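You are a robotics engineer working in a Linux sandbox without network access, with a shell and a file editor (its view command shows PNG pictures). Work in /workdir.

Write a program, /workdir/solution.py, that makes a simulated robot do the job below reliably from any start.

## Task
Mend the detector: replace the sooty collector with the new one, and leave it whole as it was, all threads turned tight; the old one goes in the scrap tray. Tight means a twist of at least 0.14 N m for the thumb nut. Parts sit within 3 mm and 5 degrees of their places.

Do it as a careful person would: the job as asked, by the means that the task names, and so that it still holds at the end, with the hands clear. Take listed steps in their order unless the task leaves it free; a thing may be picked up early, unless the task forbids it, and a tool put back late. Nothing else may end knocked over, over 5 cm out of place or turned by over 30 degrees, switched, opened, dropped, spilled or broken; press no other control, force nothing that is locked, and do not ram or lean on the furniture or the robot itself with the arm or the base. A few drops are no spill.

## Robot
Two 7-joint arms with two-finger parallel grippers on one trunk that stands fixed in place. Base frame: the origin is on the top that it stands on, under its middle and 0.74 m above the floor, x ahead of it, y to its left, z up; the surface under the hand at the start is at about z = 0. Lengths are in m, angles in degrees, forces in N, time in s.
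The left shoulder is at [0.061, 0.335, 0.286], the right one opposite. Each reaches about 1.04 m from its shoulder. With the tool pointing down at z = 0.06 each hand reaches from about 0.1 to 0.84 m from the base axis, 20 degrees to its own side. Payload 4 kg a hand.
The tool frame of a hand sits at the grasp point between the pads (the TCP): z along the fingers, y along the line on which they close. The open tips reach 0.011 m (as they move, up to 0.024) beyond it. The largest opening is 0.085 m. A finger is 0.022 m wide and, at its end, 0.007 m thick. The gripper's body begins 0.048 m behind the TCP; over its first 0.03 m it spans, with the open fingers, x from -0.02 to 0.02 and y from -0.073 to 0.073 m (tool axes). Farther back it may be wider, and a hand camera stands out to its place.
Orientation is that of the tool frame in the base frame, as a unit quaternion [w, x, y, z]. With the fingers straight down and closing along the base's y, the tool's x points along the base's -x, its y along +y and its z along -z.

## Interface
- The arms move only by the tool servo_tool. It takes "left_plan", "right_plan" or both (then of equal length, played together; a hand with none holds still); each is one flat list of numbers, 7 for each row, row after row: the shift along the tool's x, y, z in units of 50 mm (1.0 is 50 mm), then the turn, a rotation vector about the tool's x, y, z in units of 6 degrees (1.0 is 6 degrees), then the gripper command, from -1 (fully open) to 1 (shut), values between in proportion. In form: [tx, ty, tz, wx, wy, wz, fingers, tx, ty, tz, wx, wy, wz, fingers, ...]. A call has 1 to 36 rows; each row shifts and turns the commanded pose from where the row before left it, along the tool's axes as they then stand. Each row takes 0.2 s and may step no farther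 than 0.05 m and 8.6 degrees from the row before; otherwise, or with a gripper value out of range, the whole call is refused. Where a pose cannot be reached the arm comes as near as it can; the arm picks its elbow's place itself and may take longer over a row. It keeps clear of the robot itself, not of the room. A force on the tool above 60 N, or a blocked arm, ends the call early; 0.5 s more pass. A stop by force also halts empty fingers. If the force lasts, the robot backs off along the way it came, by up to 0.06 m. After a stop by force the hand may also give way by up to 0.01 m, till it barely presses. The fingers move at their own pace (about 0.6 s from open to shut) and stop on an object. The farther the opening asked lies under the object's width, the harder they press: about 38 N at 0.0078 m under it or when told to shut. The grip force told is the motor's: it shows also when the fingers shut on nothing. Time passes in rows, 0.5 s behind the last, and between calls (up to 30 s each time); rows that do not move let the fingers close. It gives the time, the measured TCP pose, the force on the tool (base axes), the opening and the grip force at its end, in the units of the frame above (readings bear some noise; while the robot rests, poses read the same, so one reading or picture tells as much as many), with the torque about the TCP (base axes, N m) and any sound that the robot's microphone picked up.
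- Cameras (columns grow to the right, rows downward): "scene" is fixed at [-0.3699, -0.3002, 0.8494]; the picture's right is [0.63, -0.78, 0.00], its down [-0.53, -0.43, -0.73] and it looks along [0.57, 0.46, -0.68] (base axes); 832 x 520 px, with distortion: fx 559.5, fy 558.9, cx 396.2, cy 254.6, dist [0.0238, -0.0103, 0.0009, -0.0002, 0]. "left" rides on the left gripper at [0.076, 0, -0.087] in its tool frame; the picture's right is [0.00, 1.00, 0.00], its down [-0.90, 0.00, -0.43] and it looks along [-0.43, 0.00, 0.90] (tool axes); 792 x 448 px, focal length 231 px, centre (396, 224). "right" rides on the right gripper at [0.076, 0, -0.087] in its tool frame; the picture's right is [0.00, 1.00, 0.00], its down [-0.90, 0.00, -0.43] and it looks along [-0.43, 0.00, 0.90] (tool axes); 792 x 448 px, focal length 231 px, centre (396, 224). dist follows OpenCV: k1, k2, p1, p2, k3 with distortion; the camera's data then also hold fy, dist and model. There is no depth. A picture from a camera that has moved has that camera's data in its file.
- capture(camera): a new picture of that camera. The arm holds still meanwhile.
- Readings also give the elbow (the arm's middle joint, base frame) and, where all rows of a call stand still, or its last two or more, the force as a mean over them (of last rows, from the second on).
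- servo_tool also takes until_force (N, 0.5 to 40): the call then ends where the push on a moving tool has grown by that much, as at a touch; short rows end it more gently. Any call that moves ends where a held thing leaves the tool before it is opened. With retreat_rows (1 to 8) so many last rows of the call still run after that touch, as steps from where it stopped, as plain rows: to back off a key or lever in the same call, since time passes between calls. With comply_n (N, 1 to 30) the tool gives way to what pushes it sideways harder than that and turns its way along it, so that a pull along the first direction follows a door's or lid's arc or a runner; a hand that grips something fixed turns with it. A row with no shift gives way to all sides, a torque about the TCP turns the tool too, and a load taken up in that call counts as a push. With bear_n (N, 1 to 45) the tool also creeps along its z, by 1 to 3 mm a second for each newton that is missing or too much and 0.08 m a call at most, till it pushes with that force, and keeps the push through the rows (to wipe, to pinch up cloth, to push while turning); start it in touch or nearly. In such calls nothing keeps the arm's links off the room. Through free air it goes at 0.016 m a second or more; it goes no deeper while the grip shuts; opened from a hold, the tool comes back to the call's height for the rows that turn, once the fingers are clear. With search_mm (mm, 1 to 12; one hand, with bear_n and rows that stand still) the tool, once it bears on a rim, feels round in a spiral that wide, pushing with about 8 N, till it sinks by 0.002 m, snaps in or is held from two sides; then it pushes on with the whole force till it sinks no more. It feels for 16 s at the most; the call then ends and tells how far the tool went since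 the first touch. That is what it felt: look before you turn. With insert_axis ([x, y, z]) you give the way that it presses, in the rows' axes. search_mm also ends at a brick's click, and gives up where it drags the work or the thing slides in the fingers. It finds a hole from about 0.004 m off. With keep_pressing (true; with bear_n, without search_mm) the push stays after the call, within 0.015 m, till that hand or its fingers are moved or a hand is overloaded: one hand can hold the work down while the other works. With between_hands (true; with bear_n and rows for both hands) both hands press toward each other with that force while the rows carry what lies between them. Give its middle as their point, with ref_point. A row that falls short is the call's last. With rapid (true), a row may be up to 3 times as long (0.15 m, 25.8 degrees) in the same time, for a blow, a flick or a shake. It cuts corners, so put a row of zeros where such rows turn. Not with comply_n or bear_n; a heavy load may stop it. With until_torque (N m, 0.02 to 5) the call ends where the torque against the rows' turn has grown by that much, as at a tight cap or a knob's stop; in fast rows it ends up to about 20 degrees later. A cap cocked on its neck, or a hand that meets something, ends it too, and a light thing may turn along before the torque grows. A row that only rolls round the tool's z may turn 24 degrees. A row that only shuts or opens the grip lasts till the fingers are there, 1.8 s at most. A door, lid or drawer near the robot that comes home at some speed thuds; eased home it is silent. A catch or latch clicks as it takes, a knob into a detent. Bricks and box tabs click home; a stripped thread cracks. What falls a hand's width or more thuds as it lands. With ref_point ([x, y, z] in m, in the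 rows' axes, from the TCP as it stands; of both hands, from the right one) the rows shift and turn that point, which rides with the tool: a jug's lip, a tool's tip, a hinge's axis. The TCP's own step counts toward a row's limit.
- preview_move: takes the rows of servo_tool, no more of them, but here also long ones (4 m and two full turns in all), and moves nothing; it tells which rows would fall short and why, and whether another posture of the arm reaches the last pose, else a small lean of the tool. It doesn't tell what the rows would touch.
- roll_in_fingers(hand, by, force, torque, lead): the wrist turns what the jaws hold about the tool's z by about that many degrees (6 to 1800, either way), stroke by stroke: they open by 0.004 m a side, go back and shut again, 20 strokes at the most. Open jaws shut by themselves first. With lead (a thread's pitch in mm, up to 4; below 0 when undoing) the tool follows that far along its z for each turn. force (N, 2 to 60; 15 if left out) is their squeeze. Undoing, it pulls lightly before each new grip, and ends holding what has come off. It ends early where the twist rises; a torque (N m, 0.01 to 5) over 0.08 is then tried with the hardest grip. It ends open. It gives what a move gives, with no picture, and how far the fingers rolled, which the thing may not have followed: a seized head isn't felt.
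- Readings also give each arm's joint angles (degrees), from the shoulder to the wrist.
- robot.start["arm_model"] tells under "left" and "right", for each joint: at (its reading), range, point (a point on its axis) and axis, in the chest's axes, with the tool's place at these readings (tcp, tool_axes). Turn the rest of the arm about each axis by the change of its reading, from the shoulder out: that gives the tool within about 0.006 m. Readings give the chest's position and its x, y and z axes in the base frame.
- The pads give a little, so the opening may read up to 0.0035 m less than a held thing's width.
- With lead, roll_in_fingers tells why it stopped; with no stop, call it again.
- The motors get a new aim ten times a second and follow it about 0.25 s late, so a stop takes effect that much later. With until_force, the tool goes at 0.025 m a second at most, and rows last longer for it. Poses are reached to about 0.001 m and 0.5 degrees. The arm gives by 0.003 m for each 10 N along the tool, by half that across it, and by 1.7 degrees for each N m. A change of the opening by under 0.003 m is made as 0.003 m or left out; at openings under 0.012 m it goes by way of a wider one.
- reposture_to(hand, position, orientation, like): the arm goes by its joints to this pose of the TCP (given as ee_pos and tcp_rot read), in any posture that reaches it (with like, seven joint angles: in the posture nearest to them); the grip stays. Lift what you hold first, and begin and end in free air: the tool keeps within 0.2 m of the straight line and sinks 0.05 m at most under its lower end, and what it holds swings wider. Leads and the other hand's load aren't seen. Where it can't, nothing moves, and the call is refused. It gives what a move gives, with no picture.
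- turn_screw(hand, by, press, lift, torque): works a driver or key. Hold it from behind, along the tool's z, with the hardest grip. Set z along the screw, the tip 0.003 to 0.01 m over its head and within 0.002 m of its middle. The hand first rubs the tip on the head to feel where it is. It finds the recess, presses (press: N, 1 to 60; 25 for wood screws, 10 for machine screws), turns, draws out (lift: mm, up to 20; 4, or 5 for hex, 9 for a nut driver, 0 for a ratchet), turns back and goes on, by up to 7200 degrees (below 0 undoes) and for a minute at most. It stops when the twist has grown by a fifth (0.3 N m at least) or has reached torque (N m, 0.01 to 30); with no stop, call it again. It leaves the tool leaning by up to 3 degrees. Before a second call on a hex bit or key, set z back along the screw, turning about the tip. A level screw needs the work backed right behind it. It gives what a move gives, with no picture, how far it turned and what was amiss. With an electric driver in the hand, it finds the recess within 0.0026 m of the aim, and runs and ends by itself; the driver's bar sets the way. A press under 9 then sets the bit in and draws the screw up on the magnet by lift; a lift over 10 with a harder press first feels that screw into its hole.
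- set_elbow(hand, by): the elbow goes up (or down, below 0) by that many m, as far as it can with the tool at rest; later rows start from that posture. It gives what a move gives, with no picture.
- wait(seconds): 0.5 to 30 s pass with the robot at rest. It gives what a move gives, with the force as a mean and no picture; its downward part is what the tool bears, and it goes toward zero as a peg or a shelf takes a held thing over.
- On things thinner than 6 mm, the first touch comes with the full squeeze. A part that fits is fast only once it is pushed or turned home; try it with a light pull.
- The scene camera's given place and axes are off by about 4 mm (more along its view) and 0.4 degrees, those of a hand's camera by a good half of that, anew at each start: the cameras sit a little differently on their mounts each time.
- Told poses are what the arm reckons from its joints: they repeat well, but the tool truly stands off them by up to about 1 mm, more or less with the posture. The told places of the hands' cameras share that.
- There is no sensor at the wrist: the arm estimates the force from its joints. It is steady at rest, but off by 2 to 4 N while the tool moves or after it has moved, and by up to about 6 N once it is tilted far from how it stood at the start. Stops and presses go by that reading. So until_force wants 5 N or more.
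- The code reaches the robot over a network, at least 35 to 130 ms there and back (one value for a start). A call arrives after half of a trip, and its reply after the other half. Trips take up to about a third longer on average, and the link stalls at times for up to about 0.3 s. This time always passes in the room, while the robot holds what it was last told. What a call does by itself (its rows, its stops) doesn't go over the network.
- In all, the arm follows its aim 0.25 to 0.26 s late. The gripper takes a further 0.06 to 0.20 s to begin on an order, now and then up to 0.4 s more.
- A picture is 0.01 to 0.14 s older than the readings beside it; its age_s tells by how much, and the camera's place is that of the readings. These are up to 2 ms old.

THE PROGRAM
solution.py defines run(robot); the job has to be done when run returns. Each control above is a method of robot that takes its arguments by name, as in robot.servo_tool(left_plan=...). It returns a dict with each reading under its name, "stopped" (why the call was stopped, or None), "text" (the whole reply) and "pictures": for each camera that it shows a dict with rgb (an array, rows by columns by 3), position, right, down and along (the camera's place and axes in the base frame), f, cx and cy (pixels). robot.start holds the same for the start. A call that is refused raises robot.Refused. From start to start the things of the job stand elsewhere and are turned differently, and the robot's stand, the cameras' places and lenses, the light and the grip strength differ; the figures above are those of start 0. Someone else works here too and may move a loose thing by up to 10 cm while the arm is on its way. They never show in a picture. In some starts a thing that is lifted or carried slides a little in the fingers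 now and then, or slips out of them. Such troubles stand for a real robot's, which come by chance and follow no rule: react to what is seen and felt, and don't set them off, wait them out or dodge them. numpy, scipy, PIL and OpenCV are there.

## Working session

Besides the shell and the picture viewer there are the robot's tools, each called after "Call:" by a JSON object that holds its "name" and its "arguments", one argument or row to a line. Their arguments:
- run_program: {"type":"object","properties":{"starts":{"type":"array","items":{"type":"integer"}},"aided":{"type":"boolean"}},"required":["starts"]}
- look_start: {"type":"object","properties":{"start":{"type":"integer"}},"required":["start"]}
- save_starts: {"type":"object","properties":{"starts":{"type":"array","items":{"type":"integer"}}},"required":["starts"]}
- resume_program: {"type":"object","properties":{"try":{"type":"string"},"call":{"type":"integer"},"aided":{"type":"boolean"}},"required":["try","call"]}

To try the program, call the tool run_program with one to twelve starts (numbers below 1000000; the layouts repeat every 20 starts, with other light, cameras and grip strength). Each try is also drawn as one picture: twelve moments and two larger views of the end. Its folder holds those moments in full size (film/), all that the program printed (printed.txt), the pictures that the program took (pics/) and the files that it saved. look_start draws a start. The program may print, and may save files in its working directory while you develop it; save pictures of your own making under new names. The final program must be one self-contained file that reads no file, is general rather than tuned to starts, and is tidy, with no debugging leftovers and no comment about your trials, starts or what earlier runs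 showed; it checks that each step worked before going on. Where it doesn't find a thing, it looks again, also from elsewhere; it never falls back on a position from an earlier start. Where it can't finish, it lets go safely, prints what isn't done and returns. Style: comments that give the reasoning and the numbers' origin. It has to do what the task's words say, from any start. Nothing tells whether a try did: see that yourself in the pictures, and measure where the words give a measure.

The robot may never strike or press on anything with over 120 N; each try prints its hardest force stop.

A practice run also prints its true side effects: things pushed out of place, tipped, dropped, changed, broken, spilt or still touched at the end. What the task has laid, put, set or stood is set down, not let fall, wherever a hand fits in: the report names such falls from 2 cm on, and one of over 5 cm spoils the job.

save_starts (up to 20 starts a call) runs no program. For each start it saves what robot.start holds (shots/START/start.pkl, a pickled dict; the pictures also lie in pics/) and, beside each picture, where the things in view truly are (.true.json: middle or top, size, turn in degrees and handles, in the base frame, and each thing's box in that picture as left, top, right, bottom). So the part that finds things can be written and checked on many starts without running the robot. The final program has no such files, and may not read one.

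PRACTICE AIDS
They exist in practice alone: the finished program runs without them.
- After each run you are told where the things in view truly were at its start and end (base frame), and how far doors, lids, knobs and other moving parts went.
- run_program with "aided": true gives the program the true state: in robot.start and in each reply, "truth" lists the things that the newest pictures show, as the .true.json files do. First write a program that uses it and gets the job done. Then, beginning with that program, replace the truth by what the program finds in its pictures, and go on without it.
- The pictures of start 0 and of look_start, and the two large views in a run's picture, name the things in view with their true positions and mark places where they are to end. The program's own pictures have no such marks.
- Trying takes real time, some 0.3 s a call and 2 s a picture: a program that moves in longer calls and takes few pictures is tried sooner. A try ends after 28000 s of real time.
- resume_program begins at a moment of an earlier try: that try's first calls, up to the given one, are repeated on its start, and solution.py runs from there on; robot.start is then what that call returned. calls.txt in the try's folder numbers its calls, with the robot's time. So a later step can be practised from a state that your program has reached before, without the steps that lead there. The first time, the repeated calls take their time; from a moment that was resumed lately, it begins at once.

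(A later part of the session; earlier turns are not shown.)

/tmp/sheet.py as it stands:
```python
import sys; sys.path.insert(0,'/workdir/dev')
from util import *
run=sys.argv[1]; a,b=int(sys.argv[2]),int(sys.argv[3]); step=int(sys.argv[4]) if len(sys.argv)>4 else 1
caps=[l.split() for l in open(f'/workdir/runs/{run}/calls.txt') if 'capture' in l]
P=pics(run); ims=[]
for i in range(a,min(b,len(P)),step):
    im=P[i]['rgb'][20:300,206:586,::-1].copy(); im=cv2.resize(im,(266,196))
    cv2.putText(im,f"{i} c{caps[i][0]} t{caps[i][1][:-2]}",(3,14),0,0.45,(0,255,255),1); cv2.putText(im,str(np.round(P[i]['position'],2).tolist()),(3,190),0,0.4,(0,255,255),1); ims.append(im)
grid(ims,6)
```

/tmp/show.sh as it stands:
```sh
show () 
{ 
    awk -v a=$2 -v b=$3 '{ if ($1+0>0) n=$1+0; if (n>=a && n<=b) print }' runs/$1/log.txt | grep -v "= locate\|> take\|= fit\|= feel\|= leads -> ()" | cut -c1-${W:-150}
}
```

```bash
cd /workdir; python /tmp/sheet.py 046_start307 46 70; tail -32 runs/046_start307/calls.txt | awk '{printf "%s:%s ",$1,$4}'; echo; sed -n '/STEP taking off the chimney/,/STEP taking off the insulator/p' runs/047_start316/log.txt | grep -v "= locate\|> take\|= fit" | cut -c1-200 | head -40
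```

```text
787:servo_tool 788:servo_tool 789:wait 790:capture 791:preview_move 792:servo_tool 793:servo_tool 794:servo_tool 795:wait 796:capture 797:preview_move 798:servo_tool 799:servo_tool 800:wait 801:capture 802:servo_tool 803:servo_tool 804:wait 805:capture 806:servo_tool 807:wait 808:preview_move 809:set_elbow 810:servo_tool 811:servo_tool 812:servo_tool 813:servo_tool 814:servo_tool 815:servo_tool 816:servo_tool 817:servo_tool 818:servo_tool 
372 t=547 STEP taking off the chimney
          T new c[0.158, -0.009, 0.022]y64.0t0 detec[0.138, 0.185, 0.083]y-90.0t0 clamp[0.274, -0.117, 0.005]y-30.0t0 thumb[0.226, 0.316, 0.007]y-148.0t0 thumb[0.05, 0.172, 0.007]y29.0t0 sooty[0.138, 
372 t=547 > carry chimney
375 t=554     = approach -> O(0.0 [0.1377 0.1851 0.1080 -45.5 0.0] t0 g46) 
379 t=558     = feel 0.108 -> False 108.500 
379 t=558     = reach_for -> (O(0.0 [0.1377 0.1851 0.1080 -45.5 0.0] t0 g46) False) chimney [0.1377 0.1851 0.0500 89.5 0.0] 
381 t=561     = grip -> None 27.200 [0.0009 0.0000 0.0583] -0.106 0.000 False 
382    reply ['stopped in row 16 (right hand): the held thing left the tool; the commanded pose is now the measured one']
382 t=565     ! feel Lost 
382 t=565   ! take Lost 
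383 t=566   > search chimney
383 t=566     = leads -> () 
383 t=566     > confirm chimney [0.1377 0.1851 0.0920 0.0 0.0]
385 t=569       = approach -> O(0.0 [0.1502 0.1635 0.2180 -60.0 0.0] t0 g0) 
389 t=575       = approach -> O(0.0 [0.1160 0.1726 0.2180 -150.0 0.0] t0 g0) 
391 t=576       = sight -> False chimney [0.1377 0.1851 0.0920 0.0 0.0] 
          T detec[0.121, 0.169, 0.097]y-86.0t35 
391 t=576     < confirm -> (False (V V)) 
391 t=576     = leads -> list8 cpu11
393 t=592     = approach -> O(0.0 [0.1161 0.1729 0.2200 -150.0 0.0] t0 g0) 
395 t=593     = leads -> ((0.258 [0.0618 0.1699 0.0169 3.0 50.0]) (0.226 [0.0601 0.1814 0.0161 18.9 47.2]) (0.181 [0.1262 0.1726 0.1155 43.0 146.0]) (0.197 [0.0729 0.2059 0.0620 -124.8 144.7])) cpu6
397 t=603     = approach -> O(0.0 [0.1783 -0.0125 0.2200 -150.0 0.0] t0 g0) 
399 t=604     = leads -> ((0.173 [0.0831 0.1662 0.0469 -3.0 50.0]) (0.260 [0.1304 0.1607 0.1125 86.0 146.0]) (0.227 [0.0975 0.1657 0.0596 177.0 140.0]) (0.212 [0.1731 0.1821 0.0469 266.0 50.0])) cpu8
401 t=615     = approach -> O(0.0 [0.1783 0.1475 0.2200 -150.0 0.0] t0 g0) 
403 t=616     = leads -> ((0.296 [0.1317 0.1801 0.0860 0.0 0.0]) (0.335 [0.1103 0.1655 0.0300 0.0 0.0]) (0.277 [0.1337 0.1761 0.1190 0.0 180.0]) (0.298 [0.1387 0.1761 0.1340 0.0 180.0])) cpu6
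405 t=626     = approach -> O(0.0 [0.1783 -0.1725 0.2200 -150.0 0.0] t0 g0) 
407 t=627     = leads -> ((0.306 [0.0837 0.1214 0.0280 123.0 102.5]) (0.245 [0.0639 0.1713 0.0169 337.0 50.0]) (0.167 [0.0775 0.1631 0.0169 283.0 50.0]) (0.155 [0.1599 0.0932 0.0864 120.0 134.8])) cpu
409 t=638     = approach -> O(0.0 [0.0583 0.1075 0.2200 -150.0 0.0] t0 g0) 
411 t=640     = leads -> ((0.301 [0.1216 0.1653 0.1125 40.0 146.0]) (0.354 [0.0605 0.1697 0.0145 -9.1 41.3]) (0.143 [0.2124 -0.0514 0.0596 300.0 140.0]) (0.150 [0.2554 -0.0784 0.0696 300.0 140.0])) cp
413 t=651     = approach -> O(0.0 [0.0583 -0.1325 0.2200 -150.0 0.0] t0 g0) 
415 t=652     = leads -> ((0.224 [0.0862 0.1432 0.0596 140.0 140.0]) (0.205 [0.0654 0.1630 0.0169 314.0 50.0]) (0.122 [-0.0148 -0.0748 0.0596 140.0 140.0]) (0.125 [0.1430 -0.0381 0.0660 0.0 180.0])) c
417 t=662     = approach -> O(0.8 [0.2589 0.1600 0.2060 -180.0 15.0] t0 g0) 
419 t=663     = leads -> ((0.123 [0.2532 -0.0485 0.0553 -134.3 133.0]) (0.086 [0.1780 -0.1028 0.0596 260.0 140.0]) (0.119 [0.2495 -0.0672 0.0189 -119.9 59.1]) (0.045 [0.2013 -0.1327 0.0176 52.5 53.2])
421 t=671     = approach -> O(0.0 [0.3150 -0.1600 0.2200 -180.0 0.0] t0 g0) 
423 t=672     = leads -> ((0.235 [0.3212 -0.1446 0.0660 0.0 180.0]) (0.204 [0.2471 -0.1014 0.0169 331.0 50.0]) (0.249 [0.2932 -0.1266 0.0000 0.0 0.0]) (0.176 [0.2739 -0.1187 0.0725 143.0 146.0])) cpu3
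425 t=682     = approach -> O(0.8 [0.2395 0.3098 0.2060 -120.0 15.0] t0 g0) 
427 t=683     = leads -> ((0.093 [0.2301 0.3324 0.0217 -60.0 80.0]) (0.144 [0.2087 0.3201 0.0220 311.0 90.0]) (0.049 [0.2773 0.2812 0.0660 0.0 180.0]) (0.062 [0.2853 0.3782 0.0000 0.0 0.0])) 
429 t=691     = approach -> O(0.0 [0.2800 -0.3550 0.2200 -270.0 0.0] t0 g0) 
431 t=692     = leads -> ((0.033 [-0.0095 -0.3828 0.0596 0.0 140.0]) (0.036 [0.1215 -0.3987 0.0610 171.6 142.7]) (0.006 [-0.0015 -0.3982 0.0169 17.0 50.0]) (0.017 [0.0918 -0.2731 0.0577 158.4 136.7]))
431 t=692     > confirm chimney [0.0605 0.1697 0.0145 -9.1 41.3]
```

View /tmp/a.png

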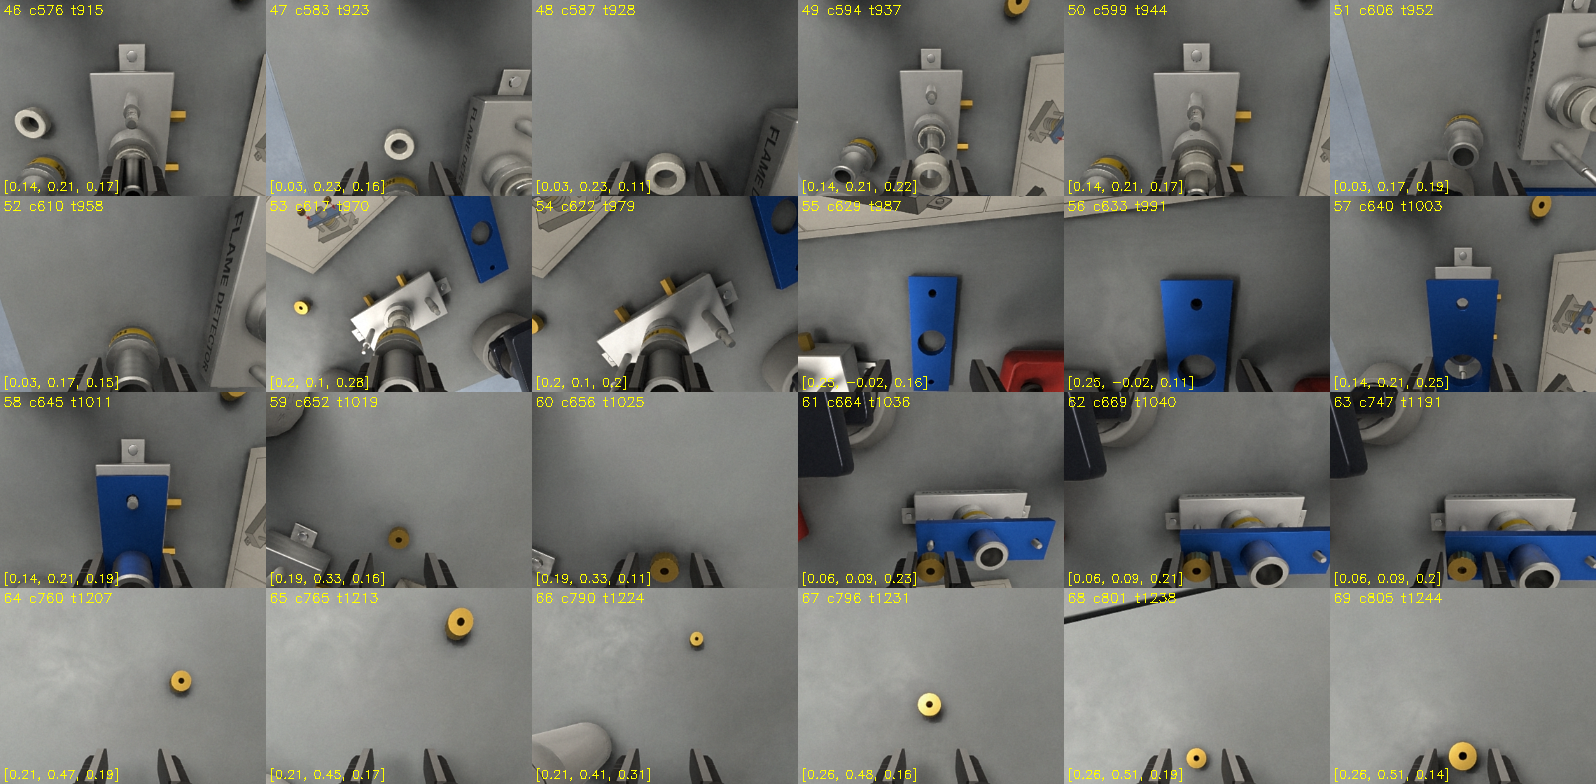

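```bash
cd /workdir; . /tmp/show.sh; W=175 show 047_start316 431 504 | grep -v "leads\|preview" | head -60
```

```text
431 t=692     > confirm chimney [0.0605 0.1697 0.0145 -9.1 41.3]
433 t=699       = approach -> O(1.5 [0.0570 0.1662 0.1333 -180.0 0.0] t0 g0) 
437 t=706       = approach -> O(1.5 [0.0820 0.1412 0.1333 -90.0 0.0] t0 g0) 
439 t=707       = sight -> False chimney [0.0605 0.1697 0.0145 -9.1 41.3] 
          T detec[0.121, 0.169, 0.097]y-86.0t35 
439 t=707     < confirm -> (False (V V)) 
439 t=707     > confirm chimney [0.1103 0.1655 0.0300 0.0 0.0]
441 t=720       = approach -> O(1.5 [0.1103 0.1405 0.1560 -90.0 0.0] t0 g0) 
445 t=725       = approach -> O(1.5 [0.0853 0.1655 0.1560 -180.0 0.0] t0 g0) 
447 t=726       = sight -> False chimney [0.1103 0.1655 0.0300 0.0 0.0] 
          T detec[0.121, 0.169, 0.097]y-86.0t35 
447 t=726     < confirm -> (False (V V)) 
447 t=726     > confirm chimney [0.2463 0.3303 0.0000 0.0 0.0]
449 t=742       = approach -> O(0.8 [0.2179 0.2811 0.1152 -120.0 15.0] t0 g0) 
453 t=751       = approach -> O(0.8 [0.2421 0.3229 0.1282 60.0 -15.0] t0 g0) 
455 t=752       = sight -> False chimney [0.2463 0.3303 0.0000 0.0 0.0] 
          T detec[0.121, 0.169, 0.097]y-86.0t35 
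455 t=752     < confirm -> (False (V V)) 
455 t=752     > confirm chimney [0.0837 0.1214 0.0280 123.0 102.5]
457 t=763       = approach -> O(0.0 [0.0912 0.1484 0.1095 0.0 0.0] t0 g0) 
461 t=770       = approach -> O(0.0 [0.0662 0.1234 0.1095 -90.0 0.0] t0 g0) 
463 t=770       = sight -> True chimney [0.0792 0.1501 0.0220 237.0 90.0] 
          T detec[0.062, 0.123, 0.021]y-28.0t93 
463 t=770     < confirm -> (True (V V)) 
466 t=778     = approach -> O(21.1 [0.0517 0.1078 0.0265 -123.0 6.0] t90 g62) 
468 t=780     = sight -> True chimney [0.0777 0.1510 0.0220 240.0 90.0] 
          T detec[0.062, 0.123, 0.021]y-28.0t93 
470 t=785     = reach_for -> (O(21.1 [0.0525 0.1073 0.0265 -120.0 6.0] t90 g62) False) chimney [0.0777 0.1510 0.0220 240.0 90.0] 
472 t=787     = grip -> None 27.200 [0.0488 0.0000 0.0102] -84.116 90.000 False 
473 t=789   > park 0.000
476 t=804     = approach -> O(4.7 [0.4974 -0.1000 0.0271 -180.0 5.9] t0 g62) 
479 t=809     = set_down [0.4974 -0.1000 0.0271 -180.0 5.9] -> None [0.4979 -0.0998 0.0770 -180.1 5.8] 
484 t=816     = approach -> O(2.4 [0.4888 -0.0993 0.0267 -180.1 42.0] t0 g62) 
486 t=817     = sight -> True chimney [0.5501 -0.0973 0.0220 180.0 90.0] 
          T detec[0.517, -0.097, 0.022]y-90.0t90 
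488 t=822     = reach_for -> (O(2.4 [0.4918 -0.0973 0.0267 -180.0 42.0] t0 g62) False) chimney [0.5501 -0.0973 0.0220 180.0 90.0] cpu3
490 t=824     = grip -> None 27.600 [0.0392 0.0000 0.0422] -47.801 0.000 False 
491 t=826   > park 0.000
501 t=844     = approach -> O(4.0 [0.3355 -0.2397 0.0574 -60.0 -47.8] t0 g46) cpu4
504 t=849     = set_down [0.3355 -0.2397 0.0574 -60.0 -47.8] -> None [0.3353 -0.2398 0.1079 -60.0 -47.4] 
504 t=849 STEP taking off the insulator ring
          T new c[0.158, -0.009, 0.022]y64.0t0 detec[0.338, -0.244, 0.033]y-5.0t0 clamp[0.274, -0.117, 0.005]y-30.0t0 thumb[0.048, 0.174, 0.007]y29.0t0 scrap[0.118, -0.115, 0.
504 t=849 > carry insulator ring
```

```bash
cd /workdir; . /tmp/show.sh; W=165 show 047_start315 355 720 | grep -v "leads\|preview\|twist\|stray\| T \|> carry\|reach_for" | head -75
```

```text
356 t=586   = approach -> O(0.6 [0.0400 -0.1238 0.1940 30.0 0.0] t0 g0) 
358 t=587   = find_tray -> None ([0.0180 -0.1650] 88.000) 
358 t=587   = sight -> True sooty collector [0.0185 -0.1361 0.0040 60.1 0.0] 
358 t=587 < scrapped -> True 
358 t=587 STEP fitting the new collector
361 t=594     = approach -> O(0.0 [0.1622 0.0895 0.0390 0.0 0.0] t0 g33) 
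363 t=595     = sight -> False new collector [0.1622 0.0895 -0.0000 0.0 0.0] 
363 t=595     > confirm new collector [0.1622 0.0895 -0.0000 0.0 0.0]
365 t=600       = approach -> O(0.0 [0.1872 0.0895 0.1040 0.0 0.0] t0 g0) 
369 t=607       = approach -> O(0.0 [0.1497 0.0678 0.1040 -120.0 0.0] t0 g0) 
371 t=608       = sight -> False new collector [0.1622 0.0895 -0.0000 0.0 0.0] 
371 t=608     < confirm -> (False (V V)) 
371 t=608   ! take Lost 
371 t=608   > search new collector
373 t=616     = approach -> O(0.0 [0.1497 0.0678 0.2200 -120.0 0.0] t0 g0) 
375 t=617     > confirm new collector [0.0576 0.1345 0.0868 174.0 140.0]
377 t=628       = approach -> O(0.0 [0.0310 0.1143 0.1520 -120.0 0.0] t0 g0) 
381 t=634       = approach -> O(0.0 [0.0651 0.1235 0.1520 -30.0 0.0] t0 g0) 
383 t=636       = sight -> False new collector [0.0576 0.1345 0.0868 174.0 140.0] 
383 t=636     < confirm -> (False (V V)) 
383 t=636     > confirm new collector [0.1035 0.1854 0.0145 297.0 98.5]
385 t=654       = approach -> O(0.0 [0.1350 0.1535 0.0862 -30.0 0.0] t0 g0) 
389 t=662       = approach -> O(0.0 [0.0884 0.1660 0.0862 -180.0 0.0] t0 g0) 
391 t=663       = sight -> True new collector [0.1035 0.1854 0.0145 297.0 98.5] 
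391 t=663     < confirm -> (True (V V)) 
394 t=674     = approach -> O(20.9 [0.1167 0.1594 0.0255 -63.0 0.0] t98 g44) 
396 t=675     = sight -> True new collector [0.1035 0.1854 0.0145 297.0 98.5] 
400 t=683     = grip -> None 16.000 [0.0295 0.0000 0.0118] -98.326 98.500 False 
401 t=686   > fit_on [0.0375 0.1350 0.0480] list49
401 t=686   < fit_on -> False 
401 t=686   > park 0.000
404 t=696     = approach -> O(3.3 [0.2487 -0.1359 0.0262 -30.0 0.2] t0 g44) 
407 t=701     = set_down [0.2487 -0.1359 0.0262 -30.0 0.2] -> None [0.2480 -0.1363 0.0760 -30.1 0.3] 
418 t=715     = approach -> O(3.8 [0.2550 -0.1404 0.0274 -210.1 -36.0] t-0 g44) 
420 t=716     = sight -> True new collector [0.2239 -0.1223 0.0145 330.0 98.5] 
424 t=724     = grip -> None 16.000 [-0.0228 0.0000 0.0331] 62.317 -0.000 False 
425 t=726   > fit_on [0.0375 0.1350 0.0480] list49
425 t=726   < fit_on -> False 
425 t=726   > park 0.000
441 t=746        LOW elbow (0.381 -0.116 0.454)
442 t=747        LOW elbow (0.418 -0.122 0.363)
442 t=747     = approach -> O(1.4 [0.1460 0.2172 0.0356 -90.0 62.3] t0 g34) 
443 t=750        LOW elbow (0.440 -0.161 0.221)
445 t=752        ELBOW raised (0.440 -0.161 0.223) (0.441 -0.159 0.230) (0.147 0.217 0.037)
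445    reply ['right hand out of reach, approached as far as the arm can: row 1']
446 t=754     = set_down [0.1460 0.2172 0.0356 -90.0 62.3] -> None [0.1458 0.2170 0.0874 -90.0 62.5] 
451 t=757        ELBOW raised (0.441 -0.150 0.284) (0.411 -0.121 0.386) (0.146 0.217 0.087)
458 t=767     = approach -> O(0.7 [0.1470 0.2368 0.0390 14.9 0.0] t0 g33) 
460 t=768     = sight -> True new collector [0.1464 0.2360 -0.0000 -90.1 0.0] 
466 t=776     = grip -> None 16.000 [-0.0005 0.0000 0.0390] 0.454 0.000 True 
467 t=778   > fit_on [0.0375 0.1350 0.0480] list49
469 t=784     = approach -> O(3.0 [0.0373 0.1349 0.0990 15.0 0.5] t0 g33) 
476 t=790   < fit_on -> True 
478 t=793 STEP fitting the insulator ring
481 t=801     = approach -> O(0.0 [0.3231 -0.1796 0.0260 -89.7 0.0] t0 g47) 
483 t=802     = sight -> True insulator ring [0.3226 -0.1792 -0.0000 -89.7 0.0] 
489 t=810     = grip -> None 29.200 [-0.0014 0.0000 0.0264] 0.243 0.000 True 
490 t=812   > fit_on [0.0375 0.1350 0.0590] list49
493 t=822     = approach -> O(0.0 [0.0375 0.1363 0.1224 -90.0 0.2] t0 g47) 
500 t=830   < fit_on -> True 
502 t=832 STEP fitting the chimney
505 t=839     = approach -> O(0.0 [0.2097 0.3164 0.0580 -90.2 0.0] t0 g46) 
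507 t=840     = sight -> True chimney [0.2099 0.3154 -0.0000 -90.2 0.0] 
513 t=849     = grip -> None 28.000 [0.0003 0.0000 0.0575] -0.162 0.000 True 
514 t=851   > fit_on [0.0375 0.1350 0.0500] list49
516 t=859     = approach -> O(3.0 [0.0375 0.1348 0.1535 -75.0 -0.2] t0 g46) 
523 t=869   < fit_on -> True 
525 t=871 STEP fitting the clamp plate
528 t=876     = approach -> O(0.0 [0.1616 -0.0685 0.0245 -89.8 0.0] t0 g60) 
530 t=877     = sight -> True clamp plate [0.1614 -0.0693 -0.0000 -90.1 0.0] 
536 t=885     = grip -> None 42.000 [-0.0002 0.0000 0.0261] 0.162 0.000 True 
537 t=886   > fit_on [0.0375 0.1350 0.0800] ((0 -449.961) (3 -269.961) (0 -89.961) (3 90.039) (0 270.039))
539 t=893     = approach -> O(0.0 [0.0375 0.1352 0.1461 -90.0 0.2] t0 g60) 
547 t=902   < fit_on -> True 
549 t=905 STEP screwing on the first nut
```

```bash
cd /workdir; wc -l src/*.py; cat build.sh; cat src/a_head.py src/b_parts.py
```

```text
    64 src/a_head.py
    80 src/b_parts.py
   411 src/c_vision.py
   224 src/d_hand.py
   213 src/e_bench.py
   140 src/f_grasp.py
   755 src/g_job.py
  1887 total
#!/bin/bash
cd /workdir; cat src/[a-g]_*.py "$@" > solution.py; python -m py_compile solution.py && wc -l solution.py
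"""Replace the sooty collector of the flame detector and put the detector together again.

From the bottom up the detector is: base, lower insulator ring, collector, upper ring, chimney,
clamp plate and two thumb nuts. One hand takes it apart down to the collector, stands the parts on
bare table, sets the old collector into the scrap tray and builds the stack up again on the new one.
All places come from the camera on that hand. Lengths are in m and angles in degrees.
"""
from contextlib import suppress
from dataclasses import dataclass, field, replace
from functools import cached_property, lru_cache, partial
from itertools import product
from operator import itemgetter
from typing import NamedTuple

import cv2
import numpy as np
from scipy import ndimage
from scipy.optimize import least_squares
from scipy.spatial.transform import Rotation

UP = np.array([0.0, 0.0, 1.0])


class Failure(Exception):
    """A step that could not be done; the text says which."""


class Cornered(Failure):
    """The fingers can't get around a part where it is."""


class Lost(Exception):
    """The part is not, or no longer, between the fingers."""


def turn(yaw, tilt=0.0):
    """The rotation by `tilt` about y and then by `yaw` about z: it leans z toward that yaw."""
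    (cy, ct), (sy, st) = np.cos(np.radians([yaw, tilt])), np.sin(np.radians([yaw, tilt]))
    return np.array([[cy * ct, -sy, cy * st], [sy * ct, cy, sy * st], [-st, 0.0, ct]])


def heading(degrees):
    """The level unit vectors at these angles from the base's x."""
    a = np.radians(degrees)
    return np.stack([np.cos(a), np.sin(a), np.zeros_like(a)], axis=-1)


def wrap(degrees, period=360.0):
    return (degrees + period / 2) % period - period / 2


def unit(vectors):
    return vectors / np.maximum(np.linalg.norm(vectors, axis=-1, keepdims=True), 1e-12)


def raised(pose, z):
    """The same point, place or pose at another height."""
    return np.r_[pose[:2], z, pose[3:]]


def apart(a, b):
    """The distance of two points as seen from above."""
    return float(np.hypot(a[0] - b[0], a[1] - b[1]))


# ------------------------------------------------------------------------------------------------
# The parts. Sizes were measured with the hand camera and the jaws; heights count from a part's foot.
# A part's place is (x, y, z, yaw, tilt): the middle of its foot, and how its axis leans.
# ------------------------------------------------------------------------------------------------

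@dataclass(frozen=True)
class Kind:
    sections: tuple    # coaxial cylinders as (radius, from, to); the jaws hold the last
    width: float       # what the jaws read when they hold it upright
    reach: float       # how far below its top the fingertips may go, short of a shoulder or the table
    seat: float        # the height of its foot when it is in place on the detector
    channel: str       # the colour channel in which its top stands out
    rims: tuple = ()   # the edges of its top face: (radius, 1 if brighter outward, -1 if darker, 0 if either)
    foot_bore: float = 0.0
    tilts: tuple = (0.0,)   # at which it can rest: on its foot, on two of its edges, on its top
    propped: tuple = ()     # more tilts from which to look for it, as it may lean on something
    skin: str = ""     # the mask of a picture in which all of it stands out
    length: float = 0.0     # of the plate, which isn't round; its "radius" is half its width

    @property
    def height(self):
        return max(top for _, _, top in self.sections)

    @property
    def radius(self):
        return max(radius for radius, _, _ in self.sections)

    @property
    def size(self):
        return np.array([self.length, 2 * self.radius])

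    @property
    def lid(self):
        """Its top face alone, for where the rest is hidden."""
        face = (self.rims[1][0], self.height - 0.001, self.height)
        return replace(self, sections=(face,), foot_bore=0.0, skin="")

    def span(self, tilt):
        """How far it reaches below and above the middle of its foot at a tilt."""
        side, _, up = turn(0, tilt)[:, 2]
        corners = [h * up + s * radius * side for radius, *ends in self.sections for h in ends for s in (-1, 1)]
        return -min(corners), max(corners)

    def settled(self, tilt):
        """The tilt at which it comes to rest from this one."""
        return min(self.tilts, key=lambda rest: abs(rest - abs(tilt)))

    def resting(self, spot, yaw=0.0, tilt=0.0):
        """Its place when it rests with its middle over a spot (x, y, z) of a level face."""
        back = self.height / 2 * turn(yaw, tilt)[:2, 2]
        return np.array([*(spot[:2] - back), spot[2] + self.span(tilt)[0], yaw, tilt])

    def spot(self, place):
        """The reverse of `resting`."""
        ahead = self.height / 2 * turn(*place[3:])[:2, 2]
        return np.array([*(place[:2] + ahead), place[2] - self.span(place[4])[0]])


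NUT = Kind(((0.006, 0, 0.006), (0.011, 0.004, 0.014)), width=0.0216, reach=0.0115, seat=0.090,
           channel="warm", rims=((0.0032, 1), (0.0105, -1)), foot_bore=0.0034, tilts=(0.0, 40.0, 90.0, 180.0),
           skin="yellow")
PLATE = Kind(((0.021, 0, 0.010),), width=0.042, reach=0.0095, seat=0.080, channel="brass", length=0.128)
EDGEWISE = replace(PLATE, sections=((0.005, 0, 0.042),), width=0.010, reach=0.012)    # fallen onto its long edge
CHIMNEY = Kind(((0.022, 0, 0.030), (0.014, 0.020, 0.066)), width=0.028, reach=0.032, seat=0.050,
               channel="grey", rims=((0.0094, 1), (0.013, 0)), foot_bore=0.017, tilts=(0.0, 90.0, 102.5, 180.0),
               propped=(50.0, 140.0))
RING = Kind(((0.015, 0, 0.014),), width=0.0292, reach=0.012, seat=0.059,
            channel="grey", rims=((0.0082, 1), (0.0149, -1)), foot_bore=0.0082, tilts=(0.0, 90.0),
            propped=(33.0,))
SOOTY = Kind(((0.013, 0.008, 0.011), (0.008, 0, 0.044)), width=0.0152, reach=0.029, seat=0.048,
             channel="grey", rims=((0.00485, 1), (0.0076, 1)), foot_bore=0.005, tilts=(0.0, 98.5, 180.0),
             propped=(50.0, 140.0), skin="black")
COLLECTOR = replace(SOOTY, rims=((0.00485, 1), (0.0072, 0)), skin="detail")

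BLOCK_SIZE, BLOCK_TOP = np.array([0.140, 0.066]), 0.030
STUD_OFFSET = 0.050       # each stud from the detector's axis
NUT_LOOSE = 0.096         # the foot of a nut that is off its thread and rests on the stud's plain tip
TRAY_SIZE, TRAY_RIM, TRAY_FLOOR = np.array([0.130, 0.100]), 0.026, 0.004
```

```bash
cd /workdir; cat src/d_hand.py
```

```text
# ------------------------------------------------------------------------------------------------
# The hand. A pose is (x, y, z, yaw, pitch): fingers down, leaned by pitch about the line on which
# they close, then turned by yaw about the vertical. Yaw is not wrapped, as the wrist winds up.
# ------------------------------------------------------------------------------------------------

SHUT = 1.0
WIDEST = 0.085
TIPS = 0.024          # how far the fingertips reach beyond the TCP when they are nearly shut
PAD = 0.011           # half a finger's width
WRIST = 0.31          # how far behind the TCP the wrist's axes meet
CAMERA = np.array([0.076, 0.0, -0.087])     # its place in the hand's frame
LOW_ELBOW = 0.44      # the leaflet's height of 0.265, the arm's radius of 0.075 and 0.1 to spare
TOUCH = 6.0           # N; the force estimate wanders by 2 to 4 N while the arm moves
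STROKE = 23.5         # degrees a row; a plain roll may have 24


def orientation(pose):
    return turn(pose[3], 180 + pose[4])


def wrist(pose):
    return pose[:3] - WRIST * orientation(pose)[:, 2]


def yaws(start=0.0, step=15.0):
    """Yaws in steps from one, over all that the wrist might reach."""
    return wrap(start) + np.arange(-360, 361, step)


def between(start, end, step, degrees):
    """Evenly spaced poses from start (left out) to end."""
    count = max(np.linalg.norm((end - start)[:3]) / step, np.linalg.norm((end - start)[3:]) / degrees, 1)
    return list(np.linspace(start, end, int(np.ceil(count)) + 1)[1:])


def box_points(low, high, spacing=0.008):
    """Points all over the faces of a box."""
    lines = [np.linspace(a, b, int(np.ceil((b - a) / spacing)) + 1) for a, b in zip(low, high)]
    points = np.stack(np.meshgrid(*lines), axis=-1).reshape(-1, 3)
    return points[(np.isclose(points, low) | np.isclose(points, high)).any(axis=1)]


@lru_cache(maxsize=None)
def part_points(kind):
    """A part's surface in its own frame."""
    if kind.length:
        return box_points((*-kind.size / 2, 0.002), (*kind.size / 2, kind.height))
    return np.vstack([radius * heading(np.arange(0, 360, 30.0)) + h * UP
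                      for radius, low, high in kind.sections for h in np.linspace(low, high, 4)])


@lru_cache(maxsize=200)
def hand_points(opening):
    """The hand's surface in its own frame, by the robot's data sheet and a little generous.
    The pads are drawn 0.006 thicker inward, as nothing else may get between them and a part."""
    half = opening / 2
    arm = [0.047 * heading(np.arange(0, 360, 15.0)) - z * UP for z in np.arange(0.078, WRIST + 0.06, 0.025)]
    pad = box_points((-PAD, half - 0.006, -0.018), (PAD, half + 0.008, TIPS))
    return np.vstack([pad, pad * [1, -1, 1],
                      box_points((-0.02, -half - 0.031, -0.048), (0.02, half + 0.031, -0.018)),   # links
                      box_points((-0.02, -0.073, -0.09), (0.02, 0.073, -0.048)),                  # body
                      box_points((0.04, -0.047, -0.125), (0.095, 0.047, -0.078), 0.012),          # camera
                      *arm])


class Hand:
    def __init__(self, robot, side):
        self.robot, self.side = robot, side
        self.shoulder = np.array([0.061, 0.335 if side == "left" else -0.335, 0.286])
        model = robot.start["arm_model"][side]
        # The arms mirror each other: the last joint counts with the yaw on one, against it on the other.
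        self.joint_sense = -np.sign(np.dot(model["axis"][6], model["tool_axes"][2]))
        self.mount = np.zeros(8)
        self.table_colour = None
        self.fingers = -1.0
        self.holding = False
        self.wrist_offset = None
        self.read(robot.start)
        self.easy_offset = self.wrist_offset      # with the elbow up, as it is at the start

    def read(self, reply):
        w, x, y, z = reply[self.side + "_tcp_rot"]
        self.axes = Rotation.from_quat([x, y, z, w]).as_matrix()
        yaw = np.degrees(np.arctan2(-self.axes[0, 1], self.axes[1, 1]))
        pitch = np.degrees(np.arctan2(self.axes[2, 0], -self.axes[2, 2]))
        self.pose = np.r_[reply[self.side + "_ee_pos"], yaw, pitch]
        # The last joint tells which of the yaws a full turn apart this is.
        joint = self.joint_sense * reply[self.side + "_joint angles"][6]
        if self.wrist_offset is not None:
            self.pose[3] += 360 * round((joint - self.wrist_turn(self.pose)) / 360)
        self.wrist_offset = joint - self.pose[3] + self.swing(self.pose)
        self.opening = reply[self.side + "_opening"]
        self.elbow = reply[self.side + "_elbow"]
        self.stopped = reply.get("stopped")

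    def look(self):
        self.read(self.robot.wait(seconds=0.5))     # the arm creeps on for a moment after a move
        picture = self.robot.capture(camera=self.side)["pictures"][self.side]
        view = View(picture, self.pose[:3], self.mount, self.table_colour)
        self.table_colour = view.table_colour
        return view

    def row(self, shift=(0, 0, 0), degrees=(0, 0, 0)):
        return [float(v) for v in (*np.divide(shift, 0.05), *np.divide(degrees, 6.0), self.fingers)]

    def roll(self, degrees, rate):
        count = int(abs(degrees) / (rate + 1e-9)) + 1
        return [self.row(degrees=(0, 0, degrees / count))] * count

    def rows_through(self, poses):
        position, axes, rows = self.pose[:3], self.axes, []
        # A push may have rolled the hand sideways, which no pose describes; that is undone first.
        askew = Rotation.from_matrix(axes.T @ orientation(self.pose)).as_rotvec(degrees=True)
        if np.linalg.norm(askew) > 1:
            count = int(np.linalg.norm(askew) / 7.5) + 1
            axes, rows = orientation(self.pose), [self.row(degrees=askew / count)] * count
        for pose in poses:
            goal = orientation(pose)
            rows.append(self.row(axes.T @ (pose[:3] - position),
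                                 Rotation.from_matrix(axes.T @ goal).as_rotvec(degrees=True)))
            position, axes = pose[:3], goal
        return rows

    def play(self, rows, **options):
        """Run the rows; True if the robot ended them early."""
        for first in range(0, len(rows), 36):
            plan = [value for row in rows[first:first + 36] for value in row]
            self.read(self.robot.servo_tool(**{self.side + "_plan": plan}, **options))
            if self.holding and (self.opening < 0.005 or "left the tool" in (self.stopped or "")):
                self.holding = False
                raise Lost
            if self.stopped:
                return True
        return False

    def move(self, *corners):
        """Through free air, resting for a row at each corner so that it isn't cut. A load goes at
        0.1 m a second, so that it would fall on the spot rather than roll away."""
        poses, step = [self.pose], 0.02 if self.holding else 0.04
        for corner in corners:
            if len(poses) == 1 or not np.allclose(corner, poses[-1]):
                poses += between(poses[-1], corner, step, 7.5) + [corner]
        rows = self.rows_through(poses[1:])
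        # When the hand leans, the arm may let its elbow sink, by some 0.01 a row, so that is watched.
        leaning = max(abs(pose[4]) for pose in poses) > 20
        stride = 4 if leaning else len(rows)
        for first in range(0, len(rows), stride):
            if leaning and self.elbow[2] < LOW_ELBOW:
                with suppress(self.robot.Refused):
                    self.read(self.robot.set_elbow(hand=self.side, by=0.1))
            if self.play(rows[first:first + stride]):
                raise Failure(f"the arm was stopped on its way: {self.stopped}")

    def feel(self, z, force=TOUCH, step=0.003, over=None):
        """Straight up or down to z, above the pose `over`; True if it met something before."""
        goal = raised(self.pose if over is None else over, z)
        return self.play(self.rows_through(between(self.pose, goal, step, 7.5)), until_force=force)

    def set_opening(self, opening):
        """Shut with the full force for None, else go to that opening."""
        self.holding = False
        fingers = SHUT if opening is None else 1 - 2 * min(opening / WIDEST, 1)
        if fingers != self.fingers:
            self.fingers = fingers
            self.play([self.row()])

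    def grips(self):
        """Whether something is between the shut fingers; empty ones would close within 0.6 s."""
        self.play([self.row()] * 3)
        self.holding = self.opening > 0.005
        return self.holding

    def twist(self, degrees, rate=STROKE, **options):
        """Shut the fingers and roll the wrist, above 0 the way that tightens; returns how far."""
        start, self.fingers, self.holding = self.pose[3], SHUT, True
        self.play([self.row()] + self.roll(degrees, rate), **options)
        return start - self.pose[3]

    def wind_back(self, pose, opening):
        """Open the fingers and roll back to a pose. They are centred on it only afterwards, as
        the pose that is read in or right after a grip is a strained one."""
        self.set_opening(opening)
        if self.play(self.roll(self.pose[3] - pose[3], STROKE)):
            raise Failure(f"the wrist was stopped: {self.stopped}")
        self.move(pose)

    def can_follow(self, corners):
        """Whether the robot itself finds the whole way in reach and clear of its own body."""
        poses = [self.pose]
        for corner in corners:
            poses += between(poses[-1], corner, 0.08, 35.0)
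        plan = [value for row in self.rows_through(poses[1:]) for value in row]
        try:
            return "fall short" not in self.robot.preview_move(**{self.side + "_plan": plan})["text"]
        except self.robot.Refused:
            return False

    def swing(self, pose):
        return np.degrees(np.arctan2(pose[1] - self.shoulder[1], pose[0] - self.shoulder[0]))

    def wrist_turn(self, pose):
        """The last joint's angle to expect at a pose: it makes up for the arm's swing as well."""
        return self.wrist_offset + pose[3] - self.swing(pose)

    def stretch(self, pose):
        """How far the wrist is from the shoulder; the elbow allows 0.243 to 0.73."""
        return np.linalg.norm(wrist(pose) - self.shoulder)

    def may_reach(self, pose):
        """A quick guess before the robot is asked."""
        return 0.255 < self.stretch(pose) < 0.68 and abs(self.wrist_turn(pose)) < 155

    def strain(self, pose):
        """0 for an easy pose. It grows toward the last joint's ends and near the shoulder, where the
        elbow has to swing low or wildly, and where the hand leans back toward the post."""
        wound = abs(self.easy_offset + pose[3] - self.swing(pose))
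        return (max(wound - 110, 0) / 30 + 50 * max(0.31 - self.stretch(pose), 0)
                + 0.4 * abs(pose[4]) * max(0.2 - wrist(pose)[0], 0))

    def is_over(self, pose):
        """Where a pose is out of reach, the arm comes as near as it can without reporting a stop."""
        return apart(self.pose, pose) < 0.005 and np.abs(self.pose - pose)[3:].max() < 4
```

```bash
cd /workdir; cat src/e_bench.py
```

```text
# ------------------------------------------------------------------------------------------------
# The bench: what stands where, as a map of heights that the hand has to stay above.
# ------------------------------------------------------------------------------------------------

@dataclass(eq=False)
class Part:
    kind: Kind
    name: str
    place: np.ndarray          # where it was last seen or set down
    seated: bool = True        # in its place on the detector
    seat_yaw: float = 0.0      # the yaw that it had there
    tried: list = field(default_factory=list)      # where it has been sought since it was last held
    awkward: list = field(default_factory=list)    # spots from which it could only be moved elsewhere

    @property
    def spot(self):
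        return self.kind.spot(self.place)

    @property
    def top(self):
        return self.place[2] + self.kind.span(self.place[4])[1]

    @property
    def surface(self):
        return part_points(self.kind) @ turn(*self.place[3:]).T + self.place[:3]


class Clearance:
    """How far a set of points stays from everything in a map of heights."""

    # Margins, and what each adds to the cost of a pose.
    COSTS = {0.0: 14, 0.002: 7.5, 0.004: 3.8, 0.007: 2.1, 0.010: 1.5, 0.015: 1}

    def __init__(self, bench, without):
        self.patch, heights = bench.patch, bench.heights(without)
        grown = [cv2.dilate(heights, self.patch.disc(margin)) for margin in self.COSTS]
        # With no margin at all, a wall gets the benefit of the doubt as well.
        grown[0] = np.maximum(bench.known_heights(without), cv2.erode(bench.unknown, self.patch.disc(0.008)))
        # No margin is kept from the table and the tray's floor, since parts are set down on them.
        self.maps = np.dstack([np.where(g > TRAY_FLOOR + 0.001, g + margin, -0.001)
                               for g, margin in zip(grown, self.COSTS)])

    def of(self, points, pose):
        """The widest margin that these points of the hand's frame keep at a pose; -1 if they collide."""
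        placed = points @ orientation(pose).T + pose[:3]
        kept = (self.patch.lookup(self.maps, placed) < placed[:, 2:]).all(axis=0)
        return max([-1.0] + [margin for margin, ok in zip(self.COSTS, kept) if ok])


class Bench:
    def __init__(self, centre, yaw):
        self.patch = Patch((0.15, 0.0), 0.5, 0.002)
        self.centre, self.yaw = centre, yaw        # the detector's axis and the line of its studs
        self.pipes = self.pipes_on(1) + self.pipes_on(-1)      # till it is seen which side has them
        self.tray = None                           # (point, yaw)
        self.parts = []
        self.bare = np.zeros(self.patch.xy.shape[:2], bool)
        self.unknown = np.zeros(self.bare.shape, np.float32)

    @property
    def studs(self):
        return [self.centre + side * STUD_OFFSET * heading(self.yaw)[:2] for side in (-1, 1)]

    def pipes_on(self, side):
        """The middles of the two brass gas pipes, if they stick out of this side of the block."""
        return [self.centre + turn(self.yaw)[:2, :2] @ (along, side * 0.042) for along in (-0.03, 0.03)]

    def find_pipes(self, views):
        def brass(pipes):
            return sum(np.nansum(view.sample("brass", np.c_[pipes, [0.016] * 2][None])) for view in views)

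        self.pipes = max(map(self.pipes_on, (1, -1)), key=brass)

    def distance(self, centre, size=(0, 0), yaw=0.0):
        """From each cell to a rectangle, or to a point."""
        local = (self.patch.xy - centre[:2]) @ turn(yaw)[:2, :2]
        return np.linalg.norm(np.maximum(np.abs(local) - np.divide(size, 2), 0), axis=-1)

    def distance_to(self, part):
        kind, (yaw, tilt) = part.kind, part.place[3:]
        if kind.length:
            return self.distance(part.place, kind.size, yaw)
        if tilt > 80 and tilt < 110:
            return self.distance(part.spot, (kind.height, 2 * kind.radius), yaw)
        return np.maximum(self.distance(part.spot) - kind.radius, 0)

    def distance_to_tray(self):
        return self.distance(self.tray[0], TRAY_SIZE, self.tray[1])

    def in_tray(self):
        return self.distance(self.tray[0], TRAY_SIZE - 0.012, self.tray[1]) == 0

    def known_heights(self, without=()):
        heights = np.zeros(self.bare.shape, np.float32)

        def add(height, distance, radius=0.0):
            covered = distance <= radius + self.patch.step / 2
            heights[covered] = np.maximum(heights[covered], height)

        # The robot: the post's foot, plate and mast, and the feet of both arms.
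        add(0.07, self.distance((0.005, 0)), 0.05)
        add(0.10, self.distance((-0.02, 0), (0.19, 0.06)))
        add(0.60, self.distance((-0.045, 0), (0.10, 0)), 0.018)
        for side in (-1, 1):
            add(0.60, self.distance((0.061, side * 0.335)), 0.048)
        # The detector: block, ears, socket, gas pipes and studs.
        add(BLOCK_TOP, self.distance(self.centre, BLOCK_SIZE, self.yaw))
        add(0.010, self.distance(self.centre, (0.184, 0.022), self.yaw))
        add(0.056, self.distance(self.centre), 0.022)
        for pipe in self.pipes:
            add(0.021, self.distance(pipe, (0.011, 0.018), self.yaw))
        for stud in self.studs:
            add(0.099, self.distance(stud), 0.004)
        if self.tray:
            add(TRAY_RIM, self.distance_to_tray())
            heights[self.in_tray()] = TRAY_FLOOR
        for part in self.parts:
            if part not in without:
                add(part.top, self.distance_to(part))
        return heights

    def height_under(self, part, point):
        """The top of what stands at a point, leaving out the part itself."""
        return float(self.known_heights((part,))[self.distance(point) < 0.008].max())

    def heights(self, without=()):
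        return np.maximum(self.known_heights(without), self.unknown)

    def hidden(self, points, eye, heights):
        """Which of these points lie in or behind something, as seen from the eye."""
        sights = (points + share * (eye - points) for share in np.arange(0, 0.75, 0.015))
        return np.any([self.patch.lookup(heights, sight) > sight[..., 2] for sight in sights], axis=0)

    def map_table(self, view):
        """Find the bare table. Whatever else is large and not a known thing counts as a wall that
        leans back like the leaflet, which stands 0.265 high and 20 degrees off the vertical."""
        known = self.known_heights()
        # Both the detector and the tray stand on it, and either may be cut off from the other.
        around = np.minimum(self.distance(self.centre, (0.184, 0.064), self.yaw), self.distance_to_tray())
        self.bare = bare_table(view, self.patch, (around > 0.01) & (around < 0.03)) & (known == 0)
        explained = self.hidden(self.patch.at(0.0), view.eye, known)
        explained = cv2.dilate(np.uint8(explained), self.patch.disc(0.008)) > 0
        walls = cv2.morphologyEx(np.uint8(~self.bare & ~explained), cv2.MORPH_OPEN, self.patch.disc(0.03))
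        # A small part and a shadow can make a blot of 0.07 together; a wall is over 0.12 each way.
        _, labels, stats, _ = cv2.connectedComponentsWithStats(walls)
        walls[stats[labels, cv2.CC_STAT_AREA] < (0.12 / self.patch.step) ** 2] = 0
        # Its side edges are upright, so depth along y counts tenfold. Blur and shadow end the plain
        # table at least 0.008 before its foot.
        depth = ndimage.distance_transform_edt(walls, sampling=(10, 1)) * self.patch.step - 0.008
        self.unknown = np.clip(depth * np.tan(np.radians(73)), 0, 0.275).astype(np.float32)

    def room(self, load):
        """For each cell, how far the free table reaches around it."""
        room = cv2.distanceTransform(np.uint8(self.bare), cv2.DIST_L2, 5) * self.patch.step
        room = np.minimum(room, self.distance_to_tray() - 0.01)
        for part in self.parts:
            if not part.seated and part is not load:
                # The open fingers and their links need 0.025 beside a part to take it again.
                room = np.minimum(room, self.distance_to(part) - 0.02)
        return room

    def seats(self, part):
        """The points over which a part belongs, the studs or the detector's axis, if they are free."""
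        rivals = [p for p in self.parts if p.seated and p is not part and p.kind.seat == part.kind.seat]
        return [seat for seat in (self.studs if part.kind is NUT else [self.centre])
                if all(apart(seat, p.place) > 0.01 for p in rivals)]

    def footings(self, part, point, within, step):
        """The spots near a point on which a lost part may rest: on the table, in the tray, on the
        block or the plate, or anywhere along the way down to its seat."""
        others = [p for p in self.parts if p is not part]
        heights = self.known_heights((part,))
        levels = np.float32([TRAY_FLOOR, BLOCK_TOP] + [p.top for p in others if p.kind is PLATE])
        floor, needs = heights * np.isin(heights, levels), 0.6 * part.kind.radius
        # Ears, pipes and the tray's rim are drawn too large to rule a spot out.
        free = cv2.dilate(heights, self.patch.disc(needs)) < np.maximum(floor, TRAY_RIM) + 0.001
        free &= self.unknown < 0.03
        for other in others:
            free &= (self.distance_to(other) > needs) | (other.kind is PLATE)
        spots = Patch(point, within, step).spots(0.0)
        spots[:, 2] = self.patch.lookup(floor, spots)
        spots = spots[self.patch.lookup(free, spots)]
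        # What lies half on a parked plate has its other end on the table.
        found = [spots, spots[np.isclose(spots[:, 2], PLATE.height, atol=0.003)] * [1, 1, 0]]
        for seat in self.seats(part):
            if apart(seat, point) < within:
                top = max(self.height_under(part, seat), part.kind.seat)
                found.append(Patch(seat, 0.005, step).spots(*np.arange(part.kind.seat, top + 0.002, 0.003)))
        return np.vstack(found)

    def worth_matching(self, part, view):
        """The footings of a part on which a picture would show it, and doesn't show bare table."""
        spots = self.footings(part, view.eye, 0.3, 0.002)
        middles = spots + part.kind.height / 2 * UP
        # The line of sight is followed from where it leaves the part, which may sit around another.
        hidden = self.hidden(middles + part.kind.radius * unit(view.eye - middles), view.eye, self.heights((part,)))
        bare = self.patch.lookup(bare_table(view, self.patch, self.bare), spots) & (spots[:, 2] == 0)
        return spots[view.shows(middles) & ~bare & ~hidden]

    def concealed(self, part, poses):
        """For each pose of the hand, the share of a part that other things would hide from the camera."""
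        eyes = np.reshape([pose[:3] + orientation(pose) @ CAMERA for pose in poses], (-1, 3))
        points = part.spot + part.kind.radius * (UP + heading(np.arange(0, 360, 90.0)))
        return self.hidden(points, eyes[:, None], self.heights((part,))).mean(axis=1)

    def misses(self, part, view):
        """Whether a picture shows bare table where a part was left standing on it."""
        if part.seated or part.place[4] or part.place[2] > TRAY_FLOOR / 2 or apart(part.place, view.eye) > 0.25:
            return False
        top = raised(part.place[:3], part.top)
        in_sight = view.shows(top) and not self.hidden(top, view.eye, self.known_heights((part,)))
        return in_sight and vanished(view, part.kind, part.place)
```

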